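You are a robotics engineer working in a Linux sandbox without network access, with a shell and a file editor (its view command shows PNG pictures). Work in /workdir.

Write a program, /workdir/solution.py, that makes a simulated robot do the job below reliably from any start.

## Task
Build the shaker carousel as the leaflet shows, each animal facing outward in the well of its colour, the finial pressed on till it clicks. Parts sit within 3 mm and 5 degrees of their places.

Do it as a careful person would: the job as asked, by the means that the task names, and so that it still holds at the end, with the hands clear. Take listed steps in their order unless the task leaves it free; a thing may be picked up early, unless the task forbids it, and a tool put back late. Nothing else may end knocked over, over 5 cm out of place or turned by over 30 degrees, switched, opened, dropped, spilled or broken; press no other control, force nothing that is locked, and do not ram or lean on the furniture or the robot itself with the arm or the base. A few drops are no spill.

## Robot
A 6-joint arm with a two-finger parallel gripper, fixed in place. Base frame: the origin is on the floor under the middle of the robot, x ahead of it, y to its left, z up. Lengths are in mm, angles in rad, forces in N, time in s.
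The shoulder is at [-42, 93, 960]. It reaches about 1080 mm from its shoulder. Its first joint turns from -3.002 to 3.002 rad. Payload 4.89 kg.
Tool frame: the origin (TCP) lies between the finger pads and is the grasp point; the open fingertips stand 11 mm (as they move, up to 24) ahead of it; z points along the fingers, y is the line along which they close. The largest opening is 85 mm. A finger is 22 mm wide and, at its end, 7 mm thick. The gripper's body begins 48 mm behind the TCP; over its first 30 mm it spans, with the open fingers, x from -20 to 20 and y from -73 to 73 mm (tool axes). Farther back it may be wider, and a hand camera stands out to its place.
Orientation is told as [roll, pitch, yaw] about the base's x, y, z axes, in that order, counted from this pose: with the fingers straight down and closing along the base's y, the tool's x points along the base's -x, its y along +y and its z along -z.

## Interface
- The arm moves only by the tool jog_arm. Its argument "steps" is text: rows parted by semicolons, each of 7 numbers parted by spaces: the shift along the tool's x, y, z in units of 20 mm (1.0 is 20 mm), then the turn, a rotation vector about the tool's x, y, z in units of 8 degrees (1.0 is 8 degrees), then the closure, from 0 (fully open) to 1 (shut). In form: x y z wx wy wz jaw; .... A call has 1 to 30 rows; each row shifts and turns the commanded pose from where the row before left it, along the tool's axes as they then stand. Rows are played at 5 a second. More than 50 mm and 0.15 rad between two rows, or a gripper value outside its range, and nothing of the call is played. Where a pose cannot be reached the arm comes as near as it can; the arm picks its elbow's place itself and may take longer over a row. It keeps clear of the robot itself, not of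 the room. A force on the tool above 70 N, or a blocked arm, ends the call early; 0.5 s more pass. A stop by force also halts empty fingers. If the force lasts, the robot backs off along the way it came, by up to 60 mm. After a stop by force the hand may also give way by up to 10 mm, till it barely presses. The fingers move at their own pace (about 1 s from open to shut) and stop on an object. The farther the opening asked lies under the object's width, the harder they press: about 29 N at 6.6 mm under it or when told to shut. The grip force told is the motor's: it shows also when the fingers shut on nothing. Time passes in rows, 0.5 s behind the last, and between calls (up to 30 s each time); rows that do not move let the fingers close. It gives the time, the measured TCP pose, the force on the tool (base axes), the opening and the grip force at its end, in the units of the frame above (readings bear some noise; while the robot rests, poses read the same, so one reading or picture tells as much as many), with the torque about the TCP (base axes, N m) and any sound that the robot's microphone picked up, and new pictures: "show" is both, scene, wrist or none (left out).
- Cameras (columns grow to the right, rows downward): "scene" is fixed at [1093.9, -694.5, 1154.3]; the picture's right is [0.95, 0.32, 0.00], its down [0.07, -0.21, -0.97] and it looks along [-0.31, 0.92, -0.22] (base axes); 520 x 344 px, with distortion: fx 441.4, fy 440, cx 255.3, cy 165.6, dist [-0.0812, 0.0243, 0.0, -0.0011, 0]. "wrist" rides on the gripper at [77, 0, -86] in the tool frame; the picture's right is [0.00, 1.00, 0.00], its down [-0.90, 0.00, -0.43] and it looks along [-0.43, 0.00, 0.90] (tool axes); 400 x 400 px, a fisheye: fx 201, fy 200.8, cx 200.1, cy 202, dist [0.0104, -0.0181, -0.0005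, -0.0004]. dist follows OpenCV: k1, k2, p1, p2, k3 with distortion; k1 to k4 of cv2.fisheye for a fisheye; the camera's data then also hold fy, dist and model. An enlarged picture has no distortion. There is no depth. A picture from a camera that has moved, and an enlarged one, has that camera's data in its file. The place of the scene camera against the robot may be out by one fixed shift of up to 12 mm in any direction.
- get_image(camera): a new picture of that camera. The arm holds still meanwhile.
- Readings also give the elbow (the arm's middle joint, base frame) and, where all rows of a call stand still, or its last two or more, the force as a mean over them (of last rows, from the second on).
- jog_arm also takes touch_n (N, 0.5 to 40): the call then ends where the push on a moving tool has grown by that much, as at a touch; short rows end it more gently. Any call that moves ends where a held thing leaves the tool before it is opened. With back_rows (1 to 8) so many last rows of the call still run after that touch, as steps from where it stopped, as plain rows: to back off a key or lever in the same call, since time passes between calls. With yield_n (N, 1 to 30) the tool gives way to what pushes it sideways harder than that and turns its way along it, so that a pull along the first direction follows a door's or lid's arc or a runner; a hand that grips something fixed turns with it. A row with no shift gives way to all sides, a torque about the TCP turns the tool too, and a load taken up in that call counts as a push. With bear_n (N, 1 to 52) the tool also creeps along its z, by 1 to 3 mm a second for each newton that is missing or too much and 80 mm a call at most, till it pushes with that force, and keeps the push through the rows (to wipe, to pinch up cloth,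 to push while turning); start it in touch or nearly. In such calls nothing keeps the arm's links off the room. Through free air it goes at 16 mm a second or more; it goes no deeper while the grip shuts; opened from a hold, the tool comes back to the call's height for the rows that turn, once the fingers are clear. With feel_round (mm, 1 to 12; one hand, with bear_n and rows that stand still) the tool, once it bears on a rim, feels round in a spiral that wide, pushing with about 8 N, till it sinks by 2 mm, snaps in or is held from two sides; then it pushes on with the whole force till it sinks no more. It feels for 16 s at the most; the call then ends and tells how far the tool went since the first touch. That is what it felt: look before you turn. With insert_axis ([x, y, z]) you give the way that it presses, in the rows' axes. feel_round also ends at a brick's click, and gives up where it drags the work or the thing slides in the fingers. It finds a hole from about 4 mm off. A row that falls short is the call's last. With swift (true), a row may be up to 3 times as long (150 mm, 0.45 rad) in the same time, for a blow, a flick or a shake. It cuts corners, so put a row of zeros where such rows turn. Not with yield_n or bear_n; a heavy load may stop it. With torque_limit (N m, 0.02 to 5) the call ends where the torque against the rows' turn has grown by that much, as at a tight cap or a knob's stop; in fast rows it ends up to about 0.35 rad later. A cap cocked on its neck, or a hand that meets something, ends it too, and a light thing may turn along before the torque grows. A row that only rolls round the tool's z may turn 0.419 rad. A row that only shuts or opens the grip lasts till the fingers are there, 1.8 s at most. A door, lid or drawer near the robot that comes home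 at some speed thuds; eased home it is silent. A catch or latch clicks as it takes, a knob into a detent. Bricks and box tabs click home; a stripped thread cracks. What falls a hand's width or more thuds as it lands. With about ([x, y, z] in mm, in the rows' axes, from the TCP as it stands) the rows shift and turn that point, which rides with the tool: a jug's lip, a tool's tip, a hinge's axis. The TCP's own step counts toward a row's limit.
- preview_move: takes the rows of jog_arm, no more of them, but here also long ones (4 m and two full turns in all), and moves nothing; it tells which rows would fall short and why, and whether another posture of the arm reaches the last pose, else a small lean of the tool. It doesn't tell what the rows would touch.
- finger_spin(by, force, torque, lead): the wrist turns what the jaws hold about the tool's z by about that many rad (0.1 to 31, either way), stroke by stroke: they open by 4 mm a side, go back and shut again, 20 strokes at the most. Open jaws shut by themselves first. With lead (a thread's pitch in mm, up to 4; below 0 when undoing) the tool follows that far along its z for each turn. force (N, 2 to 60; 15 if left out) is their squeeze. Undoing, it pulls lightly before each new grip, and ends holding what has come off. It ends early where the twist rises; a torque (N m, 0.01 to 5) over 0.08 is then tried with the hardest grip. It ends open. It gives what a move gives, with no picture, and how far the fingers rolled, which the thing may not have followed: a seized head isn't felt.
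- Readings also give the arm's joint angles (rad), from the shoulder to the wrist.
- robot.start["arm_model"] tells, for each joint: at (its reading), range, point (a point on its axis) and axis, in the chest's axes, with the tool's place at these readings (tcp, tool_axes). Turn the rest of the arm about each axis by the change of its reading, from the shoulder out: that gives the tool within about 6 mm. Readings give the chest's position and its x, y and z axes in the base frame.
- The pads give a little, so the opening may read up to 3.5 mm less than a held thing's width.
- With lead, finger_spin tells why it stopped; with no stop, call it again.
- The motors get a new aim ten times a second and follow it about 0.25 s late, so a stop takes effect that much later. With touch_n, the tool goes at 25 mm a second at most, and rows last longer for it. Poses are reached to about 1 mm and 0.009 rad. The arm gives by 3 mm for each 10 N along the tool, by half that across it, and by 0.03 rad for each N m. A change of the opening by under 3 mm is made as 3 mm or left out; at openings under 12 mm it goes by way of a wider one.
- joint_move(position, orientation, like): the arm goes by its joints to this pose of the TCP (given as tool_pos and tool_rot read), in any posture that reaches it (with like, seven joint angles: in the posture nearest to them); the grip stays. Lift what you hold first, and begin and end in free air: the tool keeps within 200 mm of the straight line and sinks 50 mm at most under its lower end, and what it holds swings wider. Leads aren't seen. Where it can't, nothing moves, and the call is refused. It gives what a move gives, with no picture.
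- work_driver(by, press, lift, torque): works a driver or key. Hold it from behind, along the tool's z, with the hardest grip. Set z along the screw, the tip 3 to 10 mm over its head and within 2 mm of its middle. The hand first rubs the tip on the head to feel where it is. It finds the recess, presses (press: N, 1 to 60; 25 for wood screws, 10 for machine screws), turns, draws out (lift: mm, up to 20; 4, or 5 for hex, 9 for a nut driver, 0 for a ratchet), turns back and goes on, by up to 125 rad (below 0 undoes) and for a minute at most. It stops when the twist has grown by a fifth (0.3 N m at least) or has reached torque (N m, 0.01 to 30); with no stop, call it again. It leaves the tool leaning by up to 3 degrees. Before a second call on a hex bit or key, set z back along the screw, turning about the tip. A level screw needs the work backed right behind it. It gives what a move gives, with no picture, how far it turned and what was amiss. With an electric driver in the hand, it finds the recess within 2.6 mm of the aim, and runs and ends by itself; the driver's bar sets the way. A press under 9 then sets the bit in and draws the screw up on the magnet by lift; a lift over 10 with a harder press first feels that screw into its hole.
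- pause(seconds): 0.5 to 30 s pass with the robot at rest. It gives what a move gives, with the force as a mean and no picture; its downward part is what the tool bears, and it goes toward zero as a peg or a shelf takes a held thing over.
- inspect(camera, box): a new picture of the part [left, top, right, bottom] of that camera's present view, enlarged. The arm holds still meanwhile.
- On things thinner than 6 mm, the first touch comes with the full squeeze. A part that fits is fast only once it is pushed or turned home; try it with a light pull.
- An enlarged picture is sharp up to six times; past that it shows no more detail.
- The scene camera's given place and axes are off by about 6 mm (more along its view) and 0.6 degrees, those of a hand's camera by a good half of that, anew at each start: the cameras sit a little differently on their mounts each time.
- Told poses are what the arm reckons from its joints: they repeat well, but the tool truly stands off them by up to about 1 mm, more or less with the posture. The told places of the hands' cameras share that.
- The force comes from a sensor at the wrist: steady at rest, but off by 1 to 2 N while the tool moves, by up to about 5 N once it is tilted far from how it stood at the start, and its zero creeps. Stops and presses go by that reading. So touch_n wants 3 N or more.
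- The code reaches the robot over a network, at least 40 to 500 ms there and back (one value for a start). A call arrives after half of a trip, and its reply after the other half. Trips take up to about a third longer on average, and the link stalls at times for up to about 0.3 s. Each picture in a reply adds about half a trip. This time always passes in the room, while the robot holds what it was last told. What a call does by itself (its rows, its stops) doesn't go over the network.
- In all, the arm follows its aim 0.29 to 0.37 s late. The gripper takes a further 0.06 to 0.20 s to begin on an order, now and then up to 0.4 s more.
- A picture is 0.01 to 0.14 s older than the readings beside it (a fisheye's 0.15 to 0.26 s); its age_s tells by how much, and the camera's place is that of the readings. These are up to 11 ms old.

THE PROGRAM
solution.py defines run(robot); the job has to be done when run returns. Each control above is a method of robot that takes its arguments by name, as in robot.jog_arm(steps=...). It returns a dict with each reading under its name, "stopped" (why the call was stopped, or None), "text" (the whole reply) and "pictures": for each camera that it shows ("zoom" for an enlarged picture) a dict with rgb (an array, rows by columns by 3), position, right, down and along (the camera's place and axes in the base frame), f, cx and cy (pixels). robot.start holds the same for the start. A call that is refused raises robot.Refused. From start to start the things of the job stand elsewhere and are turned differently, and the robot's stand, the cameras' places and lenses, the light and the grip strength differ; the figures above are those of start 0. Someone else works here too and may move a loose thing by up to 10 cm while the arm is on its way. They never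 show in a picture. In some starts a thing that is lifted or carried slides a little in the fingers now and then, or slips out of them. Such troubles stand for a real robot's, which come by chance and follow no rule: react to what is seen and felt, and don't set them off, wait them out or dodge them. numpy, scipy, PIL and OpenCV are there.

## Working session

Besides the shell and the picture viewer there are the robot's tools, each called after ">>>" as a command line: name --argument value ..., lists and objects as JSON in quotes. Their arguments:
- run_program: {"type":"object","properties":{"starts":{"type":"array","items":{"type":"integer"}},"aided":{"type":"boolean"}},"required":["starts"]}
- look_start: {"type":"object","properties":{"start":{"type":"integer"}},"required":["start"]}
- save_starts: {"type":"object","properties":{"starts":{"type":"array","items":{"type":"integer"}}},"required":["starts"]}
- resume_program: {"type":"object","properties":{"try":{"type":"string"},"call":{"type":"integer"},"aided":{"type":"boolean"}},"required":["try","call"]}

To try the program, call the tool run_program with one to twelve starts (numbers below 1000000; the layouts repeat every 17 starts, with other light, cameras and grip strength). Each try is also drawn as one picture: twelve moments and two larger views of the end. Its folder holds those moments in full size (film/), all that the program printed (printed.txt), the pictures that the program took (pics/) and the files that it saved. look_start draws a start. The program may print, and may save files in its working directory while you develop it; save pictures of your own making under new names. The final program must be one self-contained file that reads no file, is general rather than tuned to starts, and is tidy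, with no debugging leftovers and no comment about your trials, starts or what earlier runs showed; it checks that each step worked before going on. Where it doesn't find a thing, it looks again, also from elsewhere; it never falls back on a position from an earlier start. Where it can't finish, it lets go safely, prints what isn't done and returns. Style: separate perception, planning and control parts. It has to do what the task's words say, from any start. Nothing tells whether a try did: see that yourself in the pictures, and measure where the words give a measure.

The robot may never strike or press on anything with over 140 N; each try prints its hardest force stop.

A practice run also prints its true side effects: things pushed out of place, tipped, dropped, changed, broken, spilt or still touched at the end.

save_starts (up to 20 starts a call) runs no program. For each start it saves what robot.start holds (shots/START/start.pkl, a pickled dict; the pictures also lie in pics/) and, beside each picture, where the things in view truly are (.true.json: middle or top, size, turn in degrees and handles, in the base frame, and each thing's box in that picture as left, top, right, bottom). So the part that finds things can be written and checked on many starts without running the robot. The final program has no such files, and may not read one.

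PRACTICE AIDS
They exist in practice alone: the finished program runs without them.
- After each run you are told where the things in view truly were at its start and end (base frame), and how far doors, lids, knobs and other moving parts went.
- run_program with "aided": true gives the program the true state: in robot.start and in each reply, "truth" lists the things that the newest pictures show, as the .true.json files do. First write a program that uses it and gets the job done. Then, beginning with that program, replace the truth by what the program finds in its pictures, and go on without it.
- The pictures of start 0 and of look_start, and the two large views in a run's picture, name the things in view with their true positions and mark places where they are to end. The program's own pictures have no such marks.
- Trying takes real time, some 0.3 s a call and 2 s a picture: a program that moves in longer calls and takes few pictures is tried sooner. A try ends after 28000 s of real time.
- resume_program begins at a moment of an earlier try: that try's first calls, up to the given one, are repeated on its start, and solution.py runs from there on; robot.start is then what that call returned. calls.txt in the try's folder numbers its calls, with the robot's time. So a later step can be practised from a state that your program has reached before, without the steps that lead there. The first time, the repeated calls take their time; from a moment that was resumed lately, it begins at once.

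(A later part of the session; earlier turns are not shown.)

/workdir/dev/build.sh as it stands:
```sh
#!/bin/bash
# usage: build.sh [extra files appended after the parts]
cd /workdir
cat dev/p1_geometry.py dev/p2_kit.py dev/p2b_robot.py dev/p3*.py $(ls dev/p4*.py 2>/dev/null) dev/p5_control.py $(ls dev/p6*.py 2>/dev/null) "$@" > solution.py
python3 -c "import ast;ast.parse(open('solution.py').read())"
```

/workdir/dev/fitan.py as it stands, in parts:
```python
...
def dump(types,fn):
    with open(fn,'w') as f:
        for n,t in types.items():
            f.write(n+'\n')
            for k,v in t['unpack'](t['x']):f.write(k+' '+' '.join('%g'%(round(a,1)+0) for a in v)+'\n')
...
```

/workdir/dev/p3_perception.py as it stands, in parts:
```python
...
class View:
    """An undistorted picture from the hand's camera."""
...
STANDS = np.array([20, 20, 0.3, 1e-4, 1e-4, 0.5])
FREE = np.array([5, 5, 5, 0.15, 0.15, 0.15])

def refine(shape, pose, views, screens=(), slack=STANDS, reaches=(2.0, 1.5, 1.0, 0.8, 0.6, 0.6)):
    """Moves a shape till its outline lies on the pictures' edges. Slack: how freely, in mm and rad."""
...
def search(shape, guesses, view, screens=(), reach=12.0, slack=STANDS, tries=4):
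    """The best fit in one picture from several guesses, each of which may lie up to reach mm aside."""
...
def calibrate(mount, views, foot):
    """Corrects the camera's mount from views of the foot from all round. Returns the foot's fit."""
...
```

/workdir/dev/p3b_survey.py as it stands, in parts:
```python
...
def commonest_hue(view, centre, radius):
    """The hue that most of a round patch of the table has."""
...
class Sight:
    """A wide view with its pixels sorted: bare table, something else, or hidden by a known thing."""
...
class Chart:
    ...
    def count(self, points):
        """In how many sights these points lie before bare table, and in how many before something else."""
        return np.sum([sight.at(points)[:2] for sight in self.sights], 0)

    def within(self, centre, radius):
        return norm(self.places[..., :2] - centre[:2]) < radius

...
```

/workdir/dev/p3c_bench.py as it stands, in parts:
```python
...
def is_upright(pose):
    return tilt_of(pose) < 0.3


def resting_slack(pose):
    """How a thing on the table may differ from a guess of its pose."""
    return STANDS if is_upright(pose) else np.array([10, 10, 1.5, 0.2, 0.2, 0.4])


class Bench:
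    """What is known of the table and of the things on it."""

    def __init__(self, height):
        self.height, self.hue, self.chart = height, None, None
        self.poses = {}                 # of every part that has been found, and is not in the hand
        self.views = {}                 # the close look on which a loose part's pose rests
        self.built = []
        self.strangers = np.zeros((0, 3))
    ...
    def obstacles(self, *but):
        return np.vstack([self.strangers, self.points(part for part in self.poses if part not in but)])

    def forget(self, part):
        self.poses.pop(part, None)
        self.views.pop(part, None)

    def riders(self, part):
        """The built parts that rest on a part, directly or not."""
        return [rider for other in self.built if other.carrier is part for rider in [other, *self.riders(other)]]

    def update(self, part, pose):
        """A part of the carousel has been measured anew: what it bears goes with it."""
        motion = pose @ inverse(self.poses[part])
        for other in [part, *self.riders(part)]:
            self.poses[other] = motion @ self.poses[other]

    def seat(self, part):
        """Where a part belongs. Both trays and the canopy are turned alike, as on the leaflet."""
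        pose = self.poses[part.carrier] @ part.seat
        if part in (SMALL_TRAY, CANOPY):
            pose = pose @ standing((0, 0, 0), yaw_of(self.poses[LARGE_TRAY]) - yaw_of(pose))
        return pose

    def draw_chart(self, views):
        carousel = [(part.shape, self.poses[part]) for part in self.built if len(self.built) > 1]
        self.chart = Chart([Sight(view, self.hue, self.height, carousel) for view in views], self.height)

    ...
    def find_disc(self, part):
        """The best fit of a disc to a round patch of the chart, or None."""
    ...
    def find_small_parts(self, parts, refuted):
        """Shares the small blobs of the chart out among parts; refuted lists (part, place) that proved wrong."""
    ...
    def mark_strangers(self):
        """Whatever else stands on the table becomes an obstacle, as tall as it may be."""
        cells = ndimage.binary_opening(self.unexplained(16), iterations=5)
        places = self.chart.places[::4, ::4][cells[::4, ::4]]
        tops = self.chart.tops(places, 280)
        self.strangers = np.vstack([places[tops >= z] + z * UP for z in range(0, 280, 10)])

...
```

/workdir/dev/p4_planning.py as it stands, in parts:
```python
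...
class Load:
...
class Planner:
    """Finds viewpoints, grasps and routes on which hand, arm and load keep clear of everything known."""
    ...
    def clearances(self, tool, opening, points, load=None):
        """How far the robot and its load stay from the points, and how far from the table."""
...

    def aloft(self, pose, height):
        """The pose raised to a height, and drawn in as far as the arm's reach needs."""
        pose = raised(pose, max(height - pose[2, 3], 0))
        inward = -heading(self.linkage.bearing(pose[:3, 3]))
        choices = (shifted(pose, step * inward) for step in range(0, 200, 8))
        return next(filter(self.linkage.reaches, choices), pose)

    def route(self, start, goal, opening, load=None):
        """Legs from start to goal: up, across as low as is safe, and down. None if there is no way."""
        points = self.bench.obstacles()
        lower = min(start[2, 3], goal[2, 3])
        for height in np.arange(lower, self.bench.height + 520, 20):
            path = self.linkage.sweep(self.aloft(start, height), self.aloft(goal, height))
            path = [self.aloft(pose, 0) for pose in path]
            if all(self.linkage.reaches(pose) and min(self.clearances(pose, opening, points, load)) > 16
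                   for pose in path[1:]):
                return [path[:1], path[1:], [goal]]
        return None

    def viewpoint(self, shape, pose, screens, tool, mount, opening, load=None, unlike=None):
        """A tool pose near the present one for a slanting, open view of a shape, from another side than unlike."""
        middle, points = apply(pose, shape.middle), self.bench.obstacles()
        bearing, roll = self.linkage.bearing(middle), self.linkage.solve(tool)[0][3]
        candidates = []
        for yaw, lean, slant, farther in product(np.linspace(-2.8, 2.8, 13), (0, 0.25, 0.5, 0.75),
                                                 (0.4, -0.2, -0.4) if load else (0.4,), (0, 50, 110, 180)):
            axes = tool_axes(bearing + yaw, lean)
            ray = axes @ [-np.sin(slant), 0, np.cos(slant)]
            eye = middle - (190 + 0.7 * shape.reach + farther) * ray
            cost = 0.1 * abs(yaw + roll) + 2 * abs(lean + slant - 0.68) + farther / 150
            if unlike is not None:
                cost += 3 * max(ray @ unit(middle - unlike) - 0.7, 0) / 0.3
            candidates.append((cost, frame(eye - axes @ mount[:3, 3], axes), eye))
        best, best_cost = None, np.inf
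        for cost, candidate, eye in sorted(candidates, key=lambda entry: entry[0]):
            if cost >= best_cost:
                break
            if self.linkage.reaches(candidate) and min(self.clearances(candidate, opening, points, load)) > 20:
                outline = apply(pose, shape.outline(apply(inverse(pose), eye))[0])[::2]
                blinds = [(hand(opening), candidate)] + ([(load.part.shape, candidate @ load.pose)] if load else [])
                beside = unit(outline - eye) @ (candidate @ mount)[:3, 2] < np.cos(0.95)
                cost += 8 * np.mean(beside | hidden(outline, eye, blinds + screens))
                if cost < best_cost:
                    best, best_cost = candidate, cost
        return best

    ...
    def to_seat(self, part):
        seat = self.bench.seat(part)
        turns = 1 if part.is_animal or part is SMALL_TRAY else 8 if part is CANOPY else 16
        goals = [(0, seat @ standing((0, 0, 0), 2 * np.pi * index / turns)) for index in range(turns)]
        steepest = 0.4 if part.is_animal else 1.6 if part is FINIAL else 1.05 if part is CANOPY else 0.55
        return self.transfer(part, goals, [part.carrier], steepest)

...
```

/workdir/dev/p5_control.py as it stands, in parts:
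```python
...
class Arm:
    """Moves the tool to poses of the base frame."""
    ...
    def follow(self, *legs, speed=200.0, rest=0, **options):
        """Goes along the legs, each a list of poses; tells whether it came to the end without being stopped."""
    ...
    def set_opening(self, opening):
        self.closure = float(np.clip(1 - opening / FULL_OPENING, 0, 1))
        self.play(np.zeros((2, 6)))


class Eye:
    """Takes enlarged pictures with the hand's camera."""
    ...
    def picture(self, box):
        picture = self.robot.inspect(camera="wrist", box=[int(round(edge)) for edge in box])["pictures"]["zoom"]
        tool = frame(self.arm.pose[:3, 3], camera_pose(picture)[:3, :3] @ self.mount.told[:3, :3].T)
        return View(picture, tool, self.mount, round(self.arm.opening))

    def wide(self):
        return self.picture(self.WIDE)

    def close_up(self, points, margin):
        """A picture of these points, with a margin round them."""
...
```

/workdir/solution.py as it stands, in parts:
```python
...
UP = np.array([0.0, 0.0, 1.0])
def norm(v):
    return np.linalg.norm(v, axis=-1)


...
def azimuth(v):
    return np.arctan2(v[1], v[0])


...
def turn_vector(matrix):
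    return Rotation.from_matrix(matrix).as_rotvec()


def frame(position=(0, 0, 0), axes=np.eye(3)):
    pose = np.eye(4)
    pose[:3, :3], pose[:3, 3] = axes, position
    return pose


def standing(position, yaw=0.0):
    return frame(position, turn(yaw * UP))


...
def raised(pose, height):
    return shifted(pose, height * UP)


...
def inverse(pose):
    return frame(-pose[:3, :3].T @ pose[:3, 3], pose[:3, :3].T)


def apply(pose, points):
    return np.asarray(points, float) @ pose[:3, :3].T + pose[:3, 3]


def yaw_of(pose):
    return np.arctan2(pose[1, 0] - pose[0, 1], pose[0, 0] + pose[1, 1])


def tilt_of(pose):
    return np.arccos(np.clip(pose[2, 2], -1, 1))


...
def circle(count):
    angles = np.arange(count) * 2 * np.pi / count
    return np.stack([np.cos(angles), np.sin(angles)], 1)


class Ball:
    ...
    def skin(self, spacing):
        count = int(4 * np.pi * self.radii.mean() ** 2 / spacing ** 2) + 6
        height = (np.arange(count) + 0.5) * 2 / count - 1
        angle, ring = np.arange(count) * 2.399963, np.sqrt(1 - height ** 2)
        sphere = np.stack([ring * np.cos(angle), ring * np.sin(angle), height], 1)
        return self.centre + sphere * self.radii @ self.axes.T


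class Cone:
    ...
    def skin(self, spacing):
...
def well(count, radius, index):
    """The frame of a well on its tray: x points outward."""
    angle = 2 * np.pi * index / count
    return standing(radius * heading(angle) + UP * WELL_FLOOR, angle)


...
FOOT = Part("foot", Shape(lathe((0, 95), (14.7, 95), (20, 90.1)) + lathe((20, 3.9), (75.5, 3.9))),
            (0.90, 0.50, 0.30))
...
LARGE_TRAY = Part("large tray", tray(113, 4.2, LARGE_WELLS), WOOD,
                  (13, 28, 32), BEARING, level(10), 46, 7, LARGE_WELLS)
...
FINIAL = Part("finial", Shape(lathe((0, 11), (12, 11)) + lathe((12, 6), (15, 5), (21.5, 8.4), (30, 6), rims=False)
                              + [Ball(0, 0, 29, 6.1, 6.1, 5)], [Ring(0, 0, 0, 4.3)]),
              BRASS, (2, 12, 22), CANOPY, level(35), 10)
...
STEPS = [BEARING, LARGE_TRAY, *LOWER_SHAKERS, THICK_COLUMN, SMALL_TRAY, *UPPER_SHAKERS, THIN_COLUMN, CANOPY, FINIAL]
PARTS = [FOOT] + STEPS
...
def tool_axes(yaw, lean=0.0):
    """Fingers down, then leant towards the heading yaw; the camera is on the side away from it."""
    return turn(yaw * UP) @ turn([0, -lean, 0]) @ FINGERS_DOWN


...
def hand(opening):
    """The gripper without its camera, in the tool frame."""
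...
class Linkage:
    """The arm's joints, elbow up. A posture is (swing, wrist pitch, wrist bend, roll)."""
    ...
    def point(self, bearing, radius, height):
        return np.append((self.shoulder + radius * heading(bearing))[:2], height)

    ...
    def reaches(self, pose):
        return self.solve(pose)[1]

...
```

View /workdir/tmp/a.png

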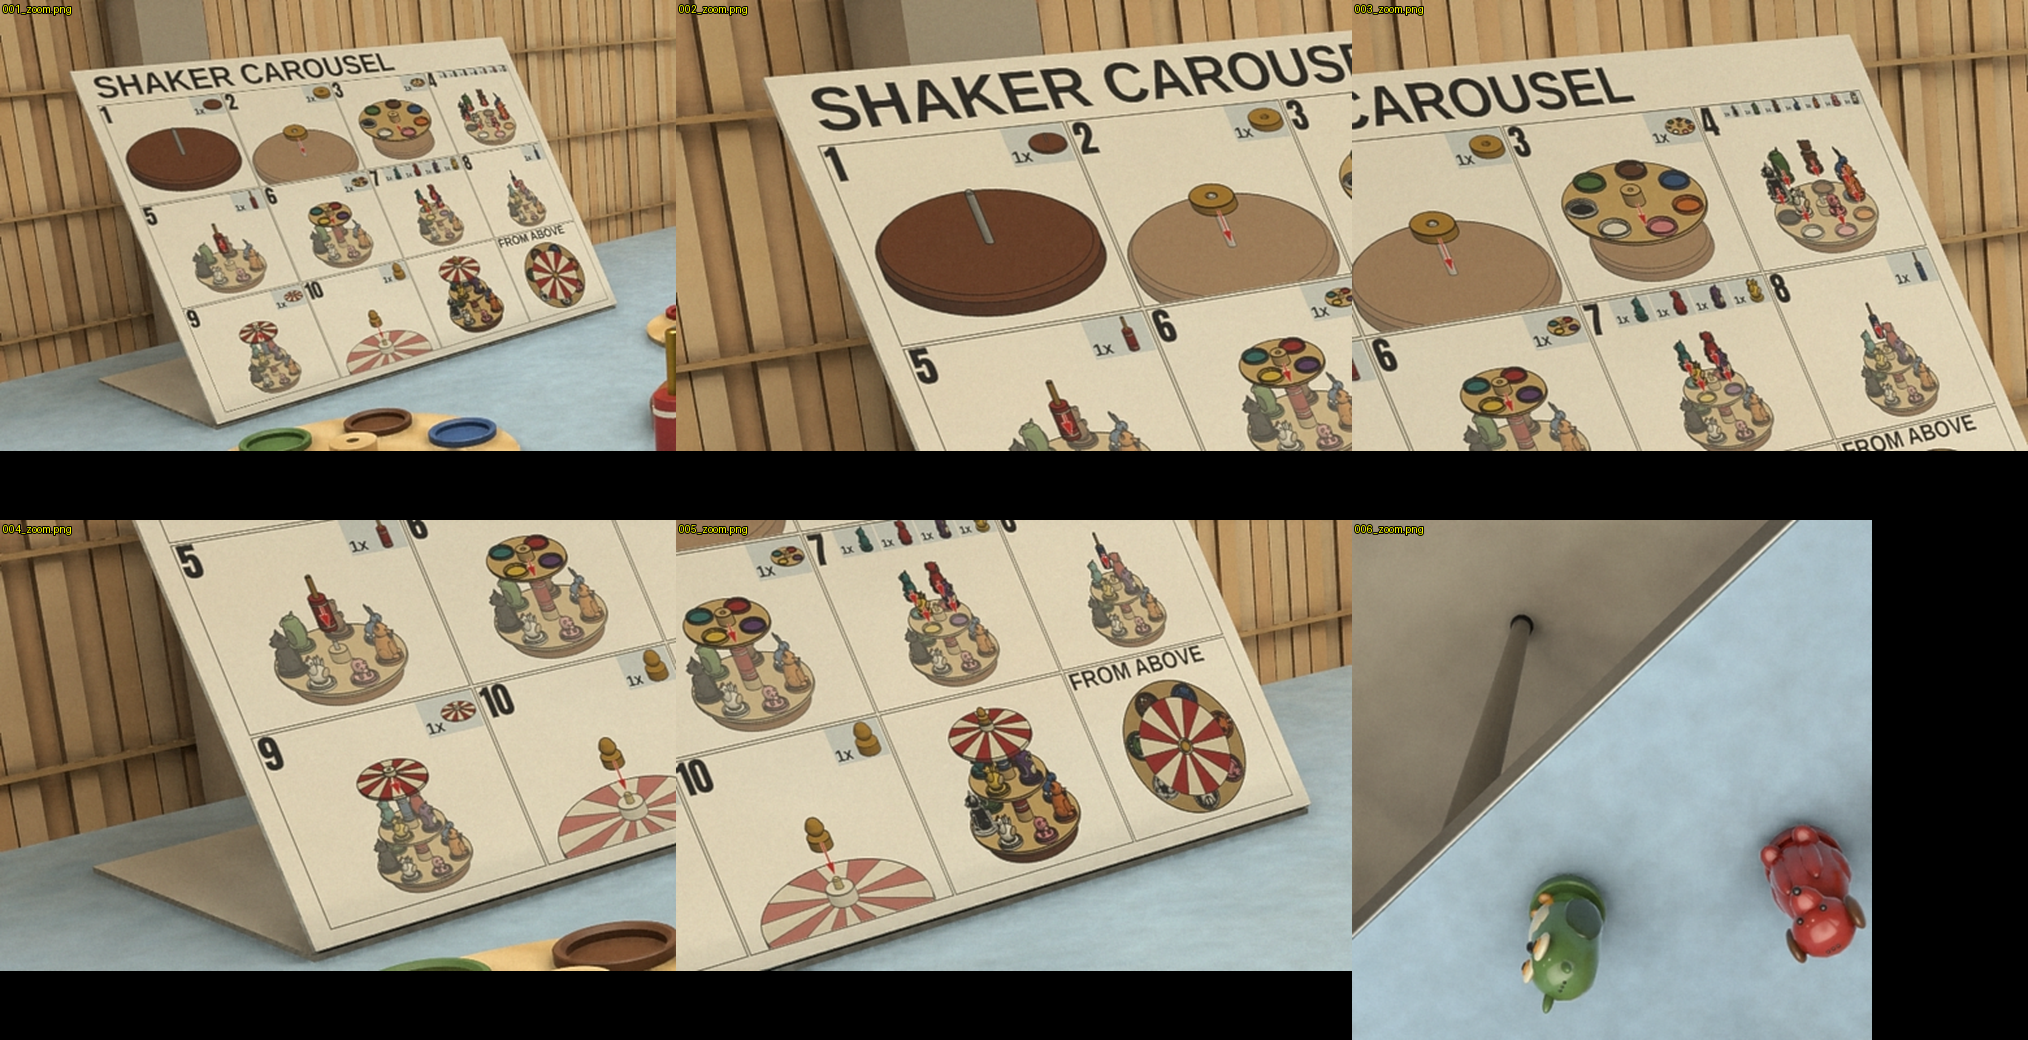

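```bash
cd /workdir; cat >> dev/p5_control.py <<'E'


class Trouble(Exception):
    """A step has not gone as planned."""


class Pilot:
    """Takes the hand, and what it holds, along planned routes."""

    def __init__(self, arm, planner):
        self.arm, self.planner, self.load = arm, planner, None

    def travel(self, goal):
        legs = self.planner.route(self.arm.aim, goal, round(self.arm.opening), self.load)
        if legs is None:
            raise Trouble("there is no free way")
        if not self.arm.follow(*legs, speed=130 if self.load else 200, rest=1):
            raise Trouble("the arm was stopped on its way")

    def carried(self):
        """The load as a screen, if there is one."""
        return [(self.load.part.shape, self.arm.pose @ self.load.pose)] if self.load else []
E
cat > dev/p6a_scout.py <<'E'


# ======================================================================================================
# The job: looking about
# ======================================================================================================

class Scout:
    """Moves the camera about and keeps the record of the bench up to date."""

    SURVEY_HEIGHT = 340.0
    # Round the foot: the hand's yaw and lean, the camera's distance, and the slant of its sight in the hand.
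    CALIBRATION_VIEWS = [(2.4, -0.1, 330, 0.45), (1.4, 0.45, 270, 0.35), (0, 0.5, 260, 0.35), (0, -0.3, 380, 0.45),
                         (0, 0, 250, 0.15), (-1.5, 0.45, 270, 0.35), (-2.6, -0.1, 330, 0.45)]

    def __init__(self, pilot, eye, scene):
        self.pilot, self.eye, self.arm = pilot, eye, pilot.arm
        self.planner, self.bench, self.linkage = pilot.planner, pilot.planner.bench, pilot.planner.linkage
        place, along = np.array(scene["position"]), np.array(scene["along"])
        self.bearing = self.linkage.bearing(place + along * (self.bench.height + 90 - place[2]) / along[2])

    def sweep(self):
        """Wide views along the table, both ways from where the scene camera looks, as far as the table goes."""
        bench, views = self.bench, []
        for way, first in ((1, 0), (-1, 1)):
            for index in range(first, 9):
                bearing = self.bearing + 0.2 * way * index
                place = self.linkage.point(bearing, (700, 840)[index % 2], bench.height + self.SURVEY_HEIGHT)
                tool = frame(place, tool_axes(bearing - np.pi / 2))
                if not self.linkage.reaches(tool):
                    break
                self.pilot.travel(tool)
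                views.append(self.eye.wide())
                if bench.hue is None:
                    bench.hue = commonest_hue(views[0], raised(tool, 50 * 0 - self.SURVEY_HEIGHT)[:3, 3], 250)
                if index > 2 and Sight(views[-1], bench.hue, bench.height, []).labels[..., 0].mean() < 0.2:
                    break
        return views

    def begin(self):
        """Finds the foot, calibrates the camera on it, and finds the other parts."""
        bench = self.bench
        self.arm.follow([self.planner.aloft(self.arm.aim, bench.height + self.SURVEY_HEIGHT)])
        views = self.sweep()
        bench.draw_chart(views)
        found = bench.find_disc(FOOT)
        if found is None:
            raise Trouble("the foot is not to be seen")
        bench.mark_strangers()
        fit = calibrate(self.eye.mount, self.circle_round(found.pose), found.pose)
        if fit.support < 0.3:
            raise Trouble("the views of the foot do not agree")
        bench.poses[FOOT], bench.built, bench.height = fit.pose, [FOOT], fit.pose[2, 3]
        self.take_stock(views)

    def circle_round(self, foot):
        middle, views = apply(foot, 20 * UP), []
        for yaw, lean, distance, slant in self.CALIBRATION_VIEWS:
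            axes = tool_axes(self.linkage.bearing(middle) + yaw, lean)
            eye = middle - distance * axes @ [-np.sin(slant), 0, np.cos(slant)]
            tool = frame(eye - axes @ self.eye.mount.told[:3, 3], axes)
            if self.planner.is_free(tool, round(self.arm.opening)):
                self.pilot.travel(tool)
                views.append(self.eye.close_up(apply(foot, FOOT.shape.skin), 15))
        return views

    def take_stock(self, views):
        """Draws the chart anew and finds every loose part whose place is not known."""
        bench = self.bench
        bench.draw_chart(views)
        for part in bench.gone():
            bench.forget(part)
        for part in bench.missing():
            found = bench.find_disc(part) if part.is_disc else None
            if found:
                bench.poses[part] = found.pose
        refuted = []
        for _ in range(3):
            places = bench.find_small_parts([part for part in bench.missing() if not part.is_disc], refuted)
            bench.poses.update({part: standing(place) for part, place in places.items()})
            bench.mark_strangers()
            unseen = [part for part in bench.poses if part not in bench.built and part not in bench.views]
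            for part in sorted(unseen, key=lambda part: self.linkage.bearing(bench.poses[part][:3, 3])):
                if not self.identify(part):
                    refuted.append((part, bench.poses.pop(part)[:3, 3]))
        bench.mark_strangers()

    def look_at(self, part, margin, unlike=None):
        """Goes to where a part is seen well, and takes its picture."""
        pose = self.bench.poses[part]
        tool = self.planner.viewpoint(part.shape, pose, self.bench.screens(part), self.arm.aim, self.eye.mount.pose,
                                      round(self.arm.opening), self.pilot.load, unlike)
        if tool is None:
            raise Trouble(f"the {part.name} cannot be looked at")
        self.pilot.travel(tool)
        return self.eye.close_up(apply(pose, part.shape.skin), margin)

    def identify(self, part):
        """Takes a close look at a loose part whose place is known roughly; if need be, from a second side."""
        bench, view = self.bench, None
        for margin in (22, 60):
            view = self.look_at(part, margin, view and view.eye)
            pose = bench.identify(part, apply(bench.poses[part], part.shape.middle) * [1, 1, 0] + bench.height * UP, view)
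            if pose is not None:
                bench.poses[part], bench.views[part] = pose, view
                return True
        return False

    def confirm(self, part):
        """From just above a loose part: is it still there? Sharpens its pose with this second view."""
        bench, pose = self.bench, self.bench.poses[part]
        view = self.eye.close_up(apply(pose, part.shape.skin), 12)
        screens, slack = bench.screens(part), resting_slack(pose)
        fit = search(part.shape, [pose], view, screens, 5, slack)
        moved = norm(apply(fit.pose, part.shape.middle) - apply(pose, part.shape.middle))
        if fit.support < 0.3 or moved > 6:
            bench.forget(part)
            raise Trouble(f"the {part.name} is no longer where it was")
        if moved < 2.5 and not is_upright(pose):
            fit = refine(part.shape, fit.pose, [view, bench.views[part]], screens, slack)
        bench.poses[part] = fit.pose

    def measure_load(self, view):
        """How the held part sits in the fingers."""
        load = self.pilot.load
        fit = refine(load.part.shape, view.tool @ load.pose, [view], slack=IN_HAND, reaches=(4, 3, 2, 1.5, 1, 0.8, 0.6, 0.6))
        if fit.support < 0.3:
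            raise Trouble(f"the {load.part.name} does not sit right in the fingers")
        load.pose = inverse(view.tool) @ fit.pose

    def measure_built(self, part, view):
        """Measures a part of the carousel anew; tells whether it was seen."""
        bench, pose = self.bench, self.bench.poses[part]
        turns = (0, -0.12, 0.12, -0.25, 0.25) if part.folds else (0,)
        fit = search(part.shape, [pose @ standing((0, 0, 0), yaw) for yaw in turns], view,
                     bench.screens(part) + self.pilot.carried(), 6, ON_CAROUSEL, 2)
        if fit.support > 0.3:
            bench.update(part, fit.pose)
        return fit.support > 0.3
E
cat > dev/p6b_builder.py <<'E'


# ======================================================================================================
# The job: building
# ======================================================================================================

class Builder:
    """Takes the parts one after another and puts them in their places."""

    def __init__(self, robot):
        self.bench, self.arm = Bench(USUAL_TABLE_HEIGHT), Arm(robot)
        self.planner = Planner(Linkage(robot.start), self.bench)
        self.pilot, self.eye = Pilot(self.arm, self.planner), Eye(robot, self.arm)
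        self.scout = Scout(self.pilot, self.eye, robot.start["pictures"]["scene"])

    def headroom(self, part, tool):
        """How far the hand must rise from a part to be clear of it."""
        fingers = apply(tool, hand(round(self.arm.opening)).skin)
        return self.bench.points([part])[:, 2].max() - fingers[:, 2].min() + 18

    def pick(self, part, transfer):
        arm, bench = self.arm, self.bench
        arm.set_opening(transfer.opening)
        rise = self.headroom(part, bench.poses[part] @ transfer.grasp)
        self.pilot.travel(raised(bench.poses[part] @ transfer.grasp, rise))
        self.scout.confirm(part)
        tool = bench.poses[part] @ transfer.grasp
        if not arm.follow([raised(tool, rise)], [tool], speed=25, touch_n=6):
            raise Trouble(f"the fingers met something at the {part.name}")
        arm.set_opening(0)
        if abs(arm.opening + 1.5 - part.grip[2]) > 8:
            raise Trouble(f"the fingers did not close on the {part.name}")
        self.pilot.load = Load(part, inverse(arm.pose) @ bench.poses[part])
        bench.forget(part)
        if not arm.follow([raised(arm.aim, 30)], speed=50, rest=1):
            raise Trouble(f"the {part.name} did not come along")
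        self.scout.measure_load(self.eye.close_up(apply(arm.pose @ self.pilot.load.pose, part.shape.skin), 10))

    def line_up(self, part, twist):
        """Brings the held part just over its seat, measuring both on the way. Returns the tool's seated pose."""
        arm, bench, load = self.arm, self.bench, self.pilot.load
        guide = FOOT if part is LARGE_TRAY else part.carrier

        def seated():
            return bench.seat(part) @ twist @ inverse(load.pose)

        if part.is_disc and not self.scout.measure_built(guide, self.scout.look_at(guide, 15)):
            raise Trouble(f"the {guide.name} is no longer where it was")
        self.pilot.travel(raised(seated(), part.lead_in + 18))
        held = apply(arm.pose @ load.pose, part.shape.skin)
        around = apply(bench.seat(part), (95 if guide is FOOT else 45) * circle(12) @ np.eye(3)[:2])
        view = self.eye.close_up(np.vstack([held, around]), 8)
        self.scout.measure_load(view)
        if not part.is_disc and not self.scout.measure_built(guide, view):
            raise Trouble(f"the {guide.name} is no longer where it was")
        return seated()

    def insert(self, part, seated):
        """Lowers the held part onto its pin or into its well."""
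        arm = self.arm
        arm.follow([raised(seated, part.lead_in + 18)], [raised(seated, part.lead_in + 4)], speed=25, touch_n=5)
        for height, speed in ((max(part.lead_in - 4, 3), 5), (3, 15), (-3, 5)):
            if not arm.follow([raised(seated, height)], speed=speed, touch_n=4):
                break
        if arm.pose[2, 3] - seated[2, 3] > 3:
            down = arm.pose[:3, :3].T @ -UP
            arm.follow([arm.aim], rest=10, bear_n=8, feel_round=4, insert_axis=list(down))
            arm.aim = arm.pose
            arm.follow([raised(arm.aim, seated[2, 3] - 3 - arm.aim[2, 3])], speed=10, touch_n=4)
        if part is FINIAL:
            arm.follow([raised(arm.aim, -16)], speed=5, touch_n=35)

    def let_go(self, opening):
        """Opens the fingers and rises clear of the part."""
        arm, load = self.arm, self.pilot.load
        self.bench.poses[load.part], self.pilot.load = arm.pose @ load.pose, None
        arm.set_opening(opening)
        arm.follow([raised(arm.aim, self.headroom(load.part, arm.aim))], speed=60, rest=1)

    def check(self, part):
        bench = self.bench
        view = self.eye.close_up(apply(bench.poses[part], part.shape.skin), 30)
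        self.scout.measure_built(part.carrier, view)
        fit = search(part.shape, [bench.poses[part]], view, bench.screens(part), 5, ON_CAROUSEL + [0, 0, 2, .02, .02, 0])
        bench.poses[part] = fit.pose
        off = inverse(bench.seat(part)) @ fit.pose
        print(part.name, "check", round(fit.support, 2), off[:3, 3].round(1), np.degrees([tilt_of(off), yaw_of(off)]).round(1))
        bench.built.append(part)

    def add(self, part):
        transfer = self.planner.to_seat(part)
        if transfer is None:
            raise Trouble(f"no grasp for the {part.name}")
        twist = inverse(self.bench.seat(part)) @ transfer.goal
        self.pick(part, transfer)
        self.insert(part, self.line_up(part, twist))
        self.let_go(transfer.opening)
        self.check(part)

    def build(self):
        if not self.bench.built:
            self.scout.begin()
        for part in STEPS:
            if part not in self.bench.built:
                self.add(part)


def run(robot):
    Builder(robot).build()
E
python3 - <<'E'
import re
def sub(f,a,b):
    s=open(f).read();assert a in s,(f,a);open(f,'w').write(s.replace(a,b,1))
sub('/workdir/dev/p6a_scout.py','50 * 0 - self.SURVEY','-self.SURVEY')
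sub('/workdir/dev/p3_perception.py','FREE = np.array([5, 5, 5, 0.15, 0.15, 0.15])','IN_HAND = np.array([3, 3, 1, 0.1, 0.1, 0.15])\nON_CAROUSEL = np.array([10, 10, 0.5, 0.004, 0.004, 0.3])')
sub('/workdir/dev/p3c_bench.py','class Bench:','USUAL_TABLE_HEIGHT = 740.0              # a first guess; the foot shows the true height\n\n\nclass Bench:')
sub('/workdir/dev/p3c_bench.py','    def riders(self','''    def missing(self):
        return [part for part in STEPS if part not in self.poses]

    def gone(self):
        """The loose parts in whose places the chart shows bare table."""
        def is_gone(part):
            middle = apply(self.poses[part], part.shape.middle)
            radius = norm(part.shape.skin[0]) - 4 if is_upright(self.poses[part]) else 6
            return self.chart.bare[self.chart.within(middle, radius)].mean() > 0.15

        return [part for part in self.poses if part not in self.built and is_gone(part)]

    def riders(self''')
sub('/workdir/dev/p4_planning.py','    def aloft(self','''    def is_free(self, tool, opening, load=None, points=None, margin=20):
        points = self.bench.obstacles() if points is None else points
        return self.linkage.reaches(tool) and min(self.clearances(tool, opening, points, load)) > margin

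    def aloft(self''')
sub('/workdir/dev/p4_planning.py','''all(self.linkage.reaches(pose) and min(self.clearances(pose, opening, points, load)) > 16
                   for pose in path[1:]):''','all(self.is_free(pose, opening, load, points, 16) for pose in path[1:]):')
sub('/workdir/dev/p4_planning.py','if self.linkage.reaches(candidate) and min(self.clearances(candidate, opening, points, load)) > 20:','if self.is_free(candidate, opening, load, points):')
E
cat > dev/harness.py <<'E'


# ---- development harness (not part of the final program) ----
import pickle, time, traceback, sys, os, base64, zlib
_L=dict(log=[],states=[]);_T=open('log.txt','w');_B=[None];_N=[0];_pend=[]
def _say(*a):
    _T.write(f"[{_N[0]:3d} p{len(_L['log'])-1} {time.process_time():4.0f}s] "+' '.join(str(x) for x in a)+'\n');_T.flush()
_print=print
def print(*a):
    _say('PRINT',*a);_print(*a)
def _snap():
    b=_B[0];ld=b.pilot.load
    return dict(poses={p.name:q.copy() for p,q in b.bench.poses.items()},load=ld and (ld.part.name,ld.pose.copy()),built=[p.name for p in b.bench.built],height=b.bench.height)
def _settle():
    while _pend:_pend.pop()['after']=_snap()
class _R:
    def __init__(s,r):s.r=r;s.start=r.start;s.Refused=r.Refused;s.truth=None
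    def __getattr__(s,n):
        def f(**k):
            _settle();_N[0]+=1
            out=getattr(s.r,n)(**k);s.truth=out.get('truth')
            if n!='inspect':
                o={a:b for a,b in k.items() if a!='steps'}
                extra=[l for l in out['text'].split('\n') if l.split(':')[0] not in('time_s','tool_pos','tool_rot','force','wrist_torque','grip_width','gripper_force','joint angles','elbow','chest position','chest axes','truth')]
                _say(n,k.get('steps','').count(';')+1,o or '',out['tool_pos'],'F',out['force'],'w',out['grip_width'],' | '.join(extra)[:300])
            return out
        return f
_pic=Eye.picture
def _picture(s,box):
    v=_pic(s,box);fr=sys._getframe(2);tag=fr.f_code.co_name+':'+getattr(fr.f_locals.get('part'),'name','')
    e=dict(tag=tag,jpg=cv2.imencode('.jpg',v.rgb,[1,97,cv2.IMWRITE_JPEG_SAMPLING_FACTOR,cv2.IMWRITE_JPEG_SAMPLING_FACTOR_444])[1],f=v.focal,c=v.centre,tool=v.tool,opening=v.opening,truth=s.robot.truth,call=_N[0],before=_snap())
    v.index=len(_L['log']);_L['log'].append(e);_pend.append(e);_say('picture',tag);return v
Eye.picture=_picture
_depth=[0]
def _wrapfit(name):
    f=globals()[name]
    def g(shape,pose,*a,**k):
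        _depth[0]+=1
        try:r=f(shape,pose,*a,**k)
        finally:_depth[0]-=1
        if not _depth[0]:
            p0=pose[0] if isinstance(pose,list) else pose;d=inverse(p0)@r.pose
            _say('  ',name,sys._getframe(1).f_code.co_name,next((p.name for p in PARTS if p.shape is shape),'?'),f'sup {r.support:.2f} at',r.pose[:3,3].round(1),'d',(r.pose[:3,3]-p0[:3,3]).round(1),'rot',np.degrees(turn_vector(d[:3,:3])).round(1))
        return r
    globals()[name]=g
_wrapfit('refine');_wrapfit('search')
_tr=Planner.transfer
def _transfer(s,part,*a):
    t=_tr(s,part,*a)
    _say('transfer',part.name,t and (f'lean {np.degrees(np.arccos(-t.grasp[2,2])):.0f} dir {np.degrees(azimuth(t.grasp[:3,1]))-90:.0f} open {t.opening}',t.grasp[:3,3].round(1).tolist(),t.goal[:3,3].round().tolist()));return t
Planner.transfer=_transfer
_ti=Trouble.__init__
def _tinit(s,*a):_say('TROUBLE',*a);Exception.__init__(s,*a)
Trouble.__init__=_tinit
_add=Builder.add
def _add2(s,part):
    _say('=== add',part.name);b=s.bench
    _L['states'].append(dict(_snap(),call=_N[0],part=part.name,aim=s.arm.aim,closure=s.arm.closure,strangers=b.strangers,hue=b.hue,views={p.name:v.index for p,v in b.views.items()},sights=[x.view.index for x in b.chart.sights]))
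    return _add(s,part)
Builder.add=_add2
RESUME=None
def _restore(b,robot):
    D=pickle.load(open(f'/workdir/runs/{RESUME[0]}/log.pkl','rb'));S=[x for x in D['states'] if x['call']==RESUME[1]][0];P={p.name:p for p in PARTS}
    b.eye.mount.told,b.eye.mount.pose=D['told'],D['cal'];_L['log']+=D['log'];_N[0]=S['call']
    def V(i):
        e=D['log'][i];v=View(dict(rgb=cv2.imdecode(e['jpg'],1),f=e['f'],cx=e['c'][0],cy=e['c'][1]),e['tool'],b.eye.mount,e['opening']);v.index=i;return v
    n=b.bench;n.height,n.hue=S['height'],S['hue'];n.draw_chart([V(i) for i in S['sights']]);n.strangers=S['strangers']
    n.poses={P[k]:q for k,q in S['poses'].items()};n.built=[P[k] for k in S['built']];n.views={P[k]:V(i) for k,i in S['views'].items()}
    b.arm.aim,b.arm.closure=S['aim'],S['closure']
def run(robot):
    r=_R(robot)
    if RESUME:
        D=pickle.load(open(f'/workdir/runs/{RESUME[0]}/log.pkl','rb'));r.start=dict(D['start'],**{k:v for k,v in robot.start.items() if k!='pictures'});r.start['pictures']=D['pictures']
    b=_B[0]=Builder(r)
    if RESUME:_restore(b,r)
    try:b.build()
    except Exception:print(traceback.format_exc()[-900:])
    _settle();_L.update(told=b.eye.mount.told,cal=b.eye.mount.pose,truth=r.start.get('truth'),start={k:v for k,v in r.start.items() if k!='pictures'},pictures={c:{k:v for k,v in p.items() if k!='rgb'} for c,p in r.start['pictures'].items()},end=_snap())
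    pickle.dump(_L,open('log.pkl','wb'))
E
dev/build.sh dev/harness.py; wc -l solution.py
```

```text
1663 solution.py
```

>>> run_program --starts '[0]' --aided true

```text
start 0: the program ran to its end; ended at 264 s after 108 calls; force stops 0; side effects: none; picture: runs/010_start0/film.png
truly, at the start (base frame, mm): carousel foot middle [564.0, 636.0, 778.0], turned 134.0 degrees; brass bearing middle [353.0, 660.0, 745.0], turned -72.0 degrees; large tray middle [435.0, 831.0, 754.0], turned -45.0 degrees; hen shaker middle [651.0, 393.0, 771.0], turned -58.0 degrees; pig shaker middle [783.0, 450.0, 761.0], turned 55.0 degrees; fox shaker middle [769.0, 320.0, 778.0], turned 100.0 degrees; rabbit shaker middle [835.0, 206.0, 776.0], turned -57.0 degrees; bear shaker middle [650.0, 300.0, 775.0], turned 111.0 degrees; owl shaker middle [821.0, 366.0, 774.0], turned 113.0 degrees; cat shaker middle [485.0, 450.0, 778.0], turned -21.0 degrees; thick column middle [161.0, 805.0, 796.0], turned -113.0 degrees; small tray middle [842.0, 612.0, 754.0], turned -40.0 degrees; hen shaker middle [878.0, 411.0, 771.0], turned 88.0 degrees; owl shaker middle [746.0, 185.0, 774.0], turned 101.0 degrees; dog shaker middle [718.0, 280.0, 778.0], turned -52.0 degrees; bear shaker middle [823.0, 117.0, 775.0], turned 165.0 degrees
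truly, at the end (base frame, mm): carousel foot middle [564.0, 636.0, 778.0], turned 134.0 degrees; brass bearing middle [564.0, 636.0, 765.0], turned -95.0 degrees; large tray middle [435.0, 831.0, 754.0], turned -45.0 degrees; hen shaker middle [651.0, 393.0, 771.0], turned -58.0 degrees; pig shaker middle [783.0, 450.0, 761.0], turned 55.0 degrees; fox shaker middle [769.0, 320.0, 778.0], turned 100.0 degrees; rabbit shaker middle [835.0, 206.0, 776.0], turned -57.0 degrees; bear shaker middle [672.0, 247.0, 775.0], turned 110.0 degrees; owl shaker middle [821.0, 366.0, 774.0], turned 113.0 degrees; cat shaker middle [485.0, 450.0, 778.0], turned -21.0 degrees; thick column middle [161.0, 805.0, 796.0], turned -113.0 degrees; small tray middle [842.0, 612.0, 754.0], turned -40.0 degrees; hen shaker middle [878.0, 411.0, 771.0], turned 88.0 degrees; owl shaker middle [746.0, 185.0, 774.0], turned 101.0 degrees; dog shaker middle [718.0, 280.0, 778.0], turned -52.0 degrees; bear shaker middle [823.0, 117.0, 775.0], turned 165.0 degrees
bearing check 0.64 [ 1.1  0.7 -1.7] [  1.7 -23. ]
, carrier=None, seat=None, lead_in=0.0, folds=0, spots=[], is_animal=False), seat=array([[ 1.,  0.,  0.,  0.],
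       [ 0.,  1.,  0.,  0.],
       [ 0.,  0.,  1., 20.],
       [ 0.,  0.,  0.,  1.]]), lead_in=56, folds=0, spots=[], is_animal=False), seat=array([[ 1.,  0.,  0.,  0.],
       [ 0.,  1.,  0.,  0.],
       [ 0.,  0.,  1., 10.],
       [ 0.,  0.,  0.,  1.]]), lead_in=46, folds=7, spots=[(array([85. ,  0. ,  6.5]), (1.16, 0.98, 0.86)), (array([52.99663316, 66.45567601,  6.5       ]), (1.27, 0.78, 0.76)), (array([-18.91427939,  82.86887254,   6.5       ]), (0.94, 0.51, 0.3)), (array([-76.58235377,  36.88011782,   6.5       ]), (0.44, 0.51, 0.66)), (array([-76.58235377, -36.88011782,   6.5       ]), (0.57, 0.4, 0.32)), (array([-18.91427939, -82.86887254,   6.5       ]), (0.53, 0.61, 0.38)), (array([ 52.99663316, -66.45567601,   6.5       ]), (0.29, 0.27, 0.27))], is_animal=False)
```

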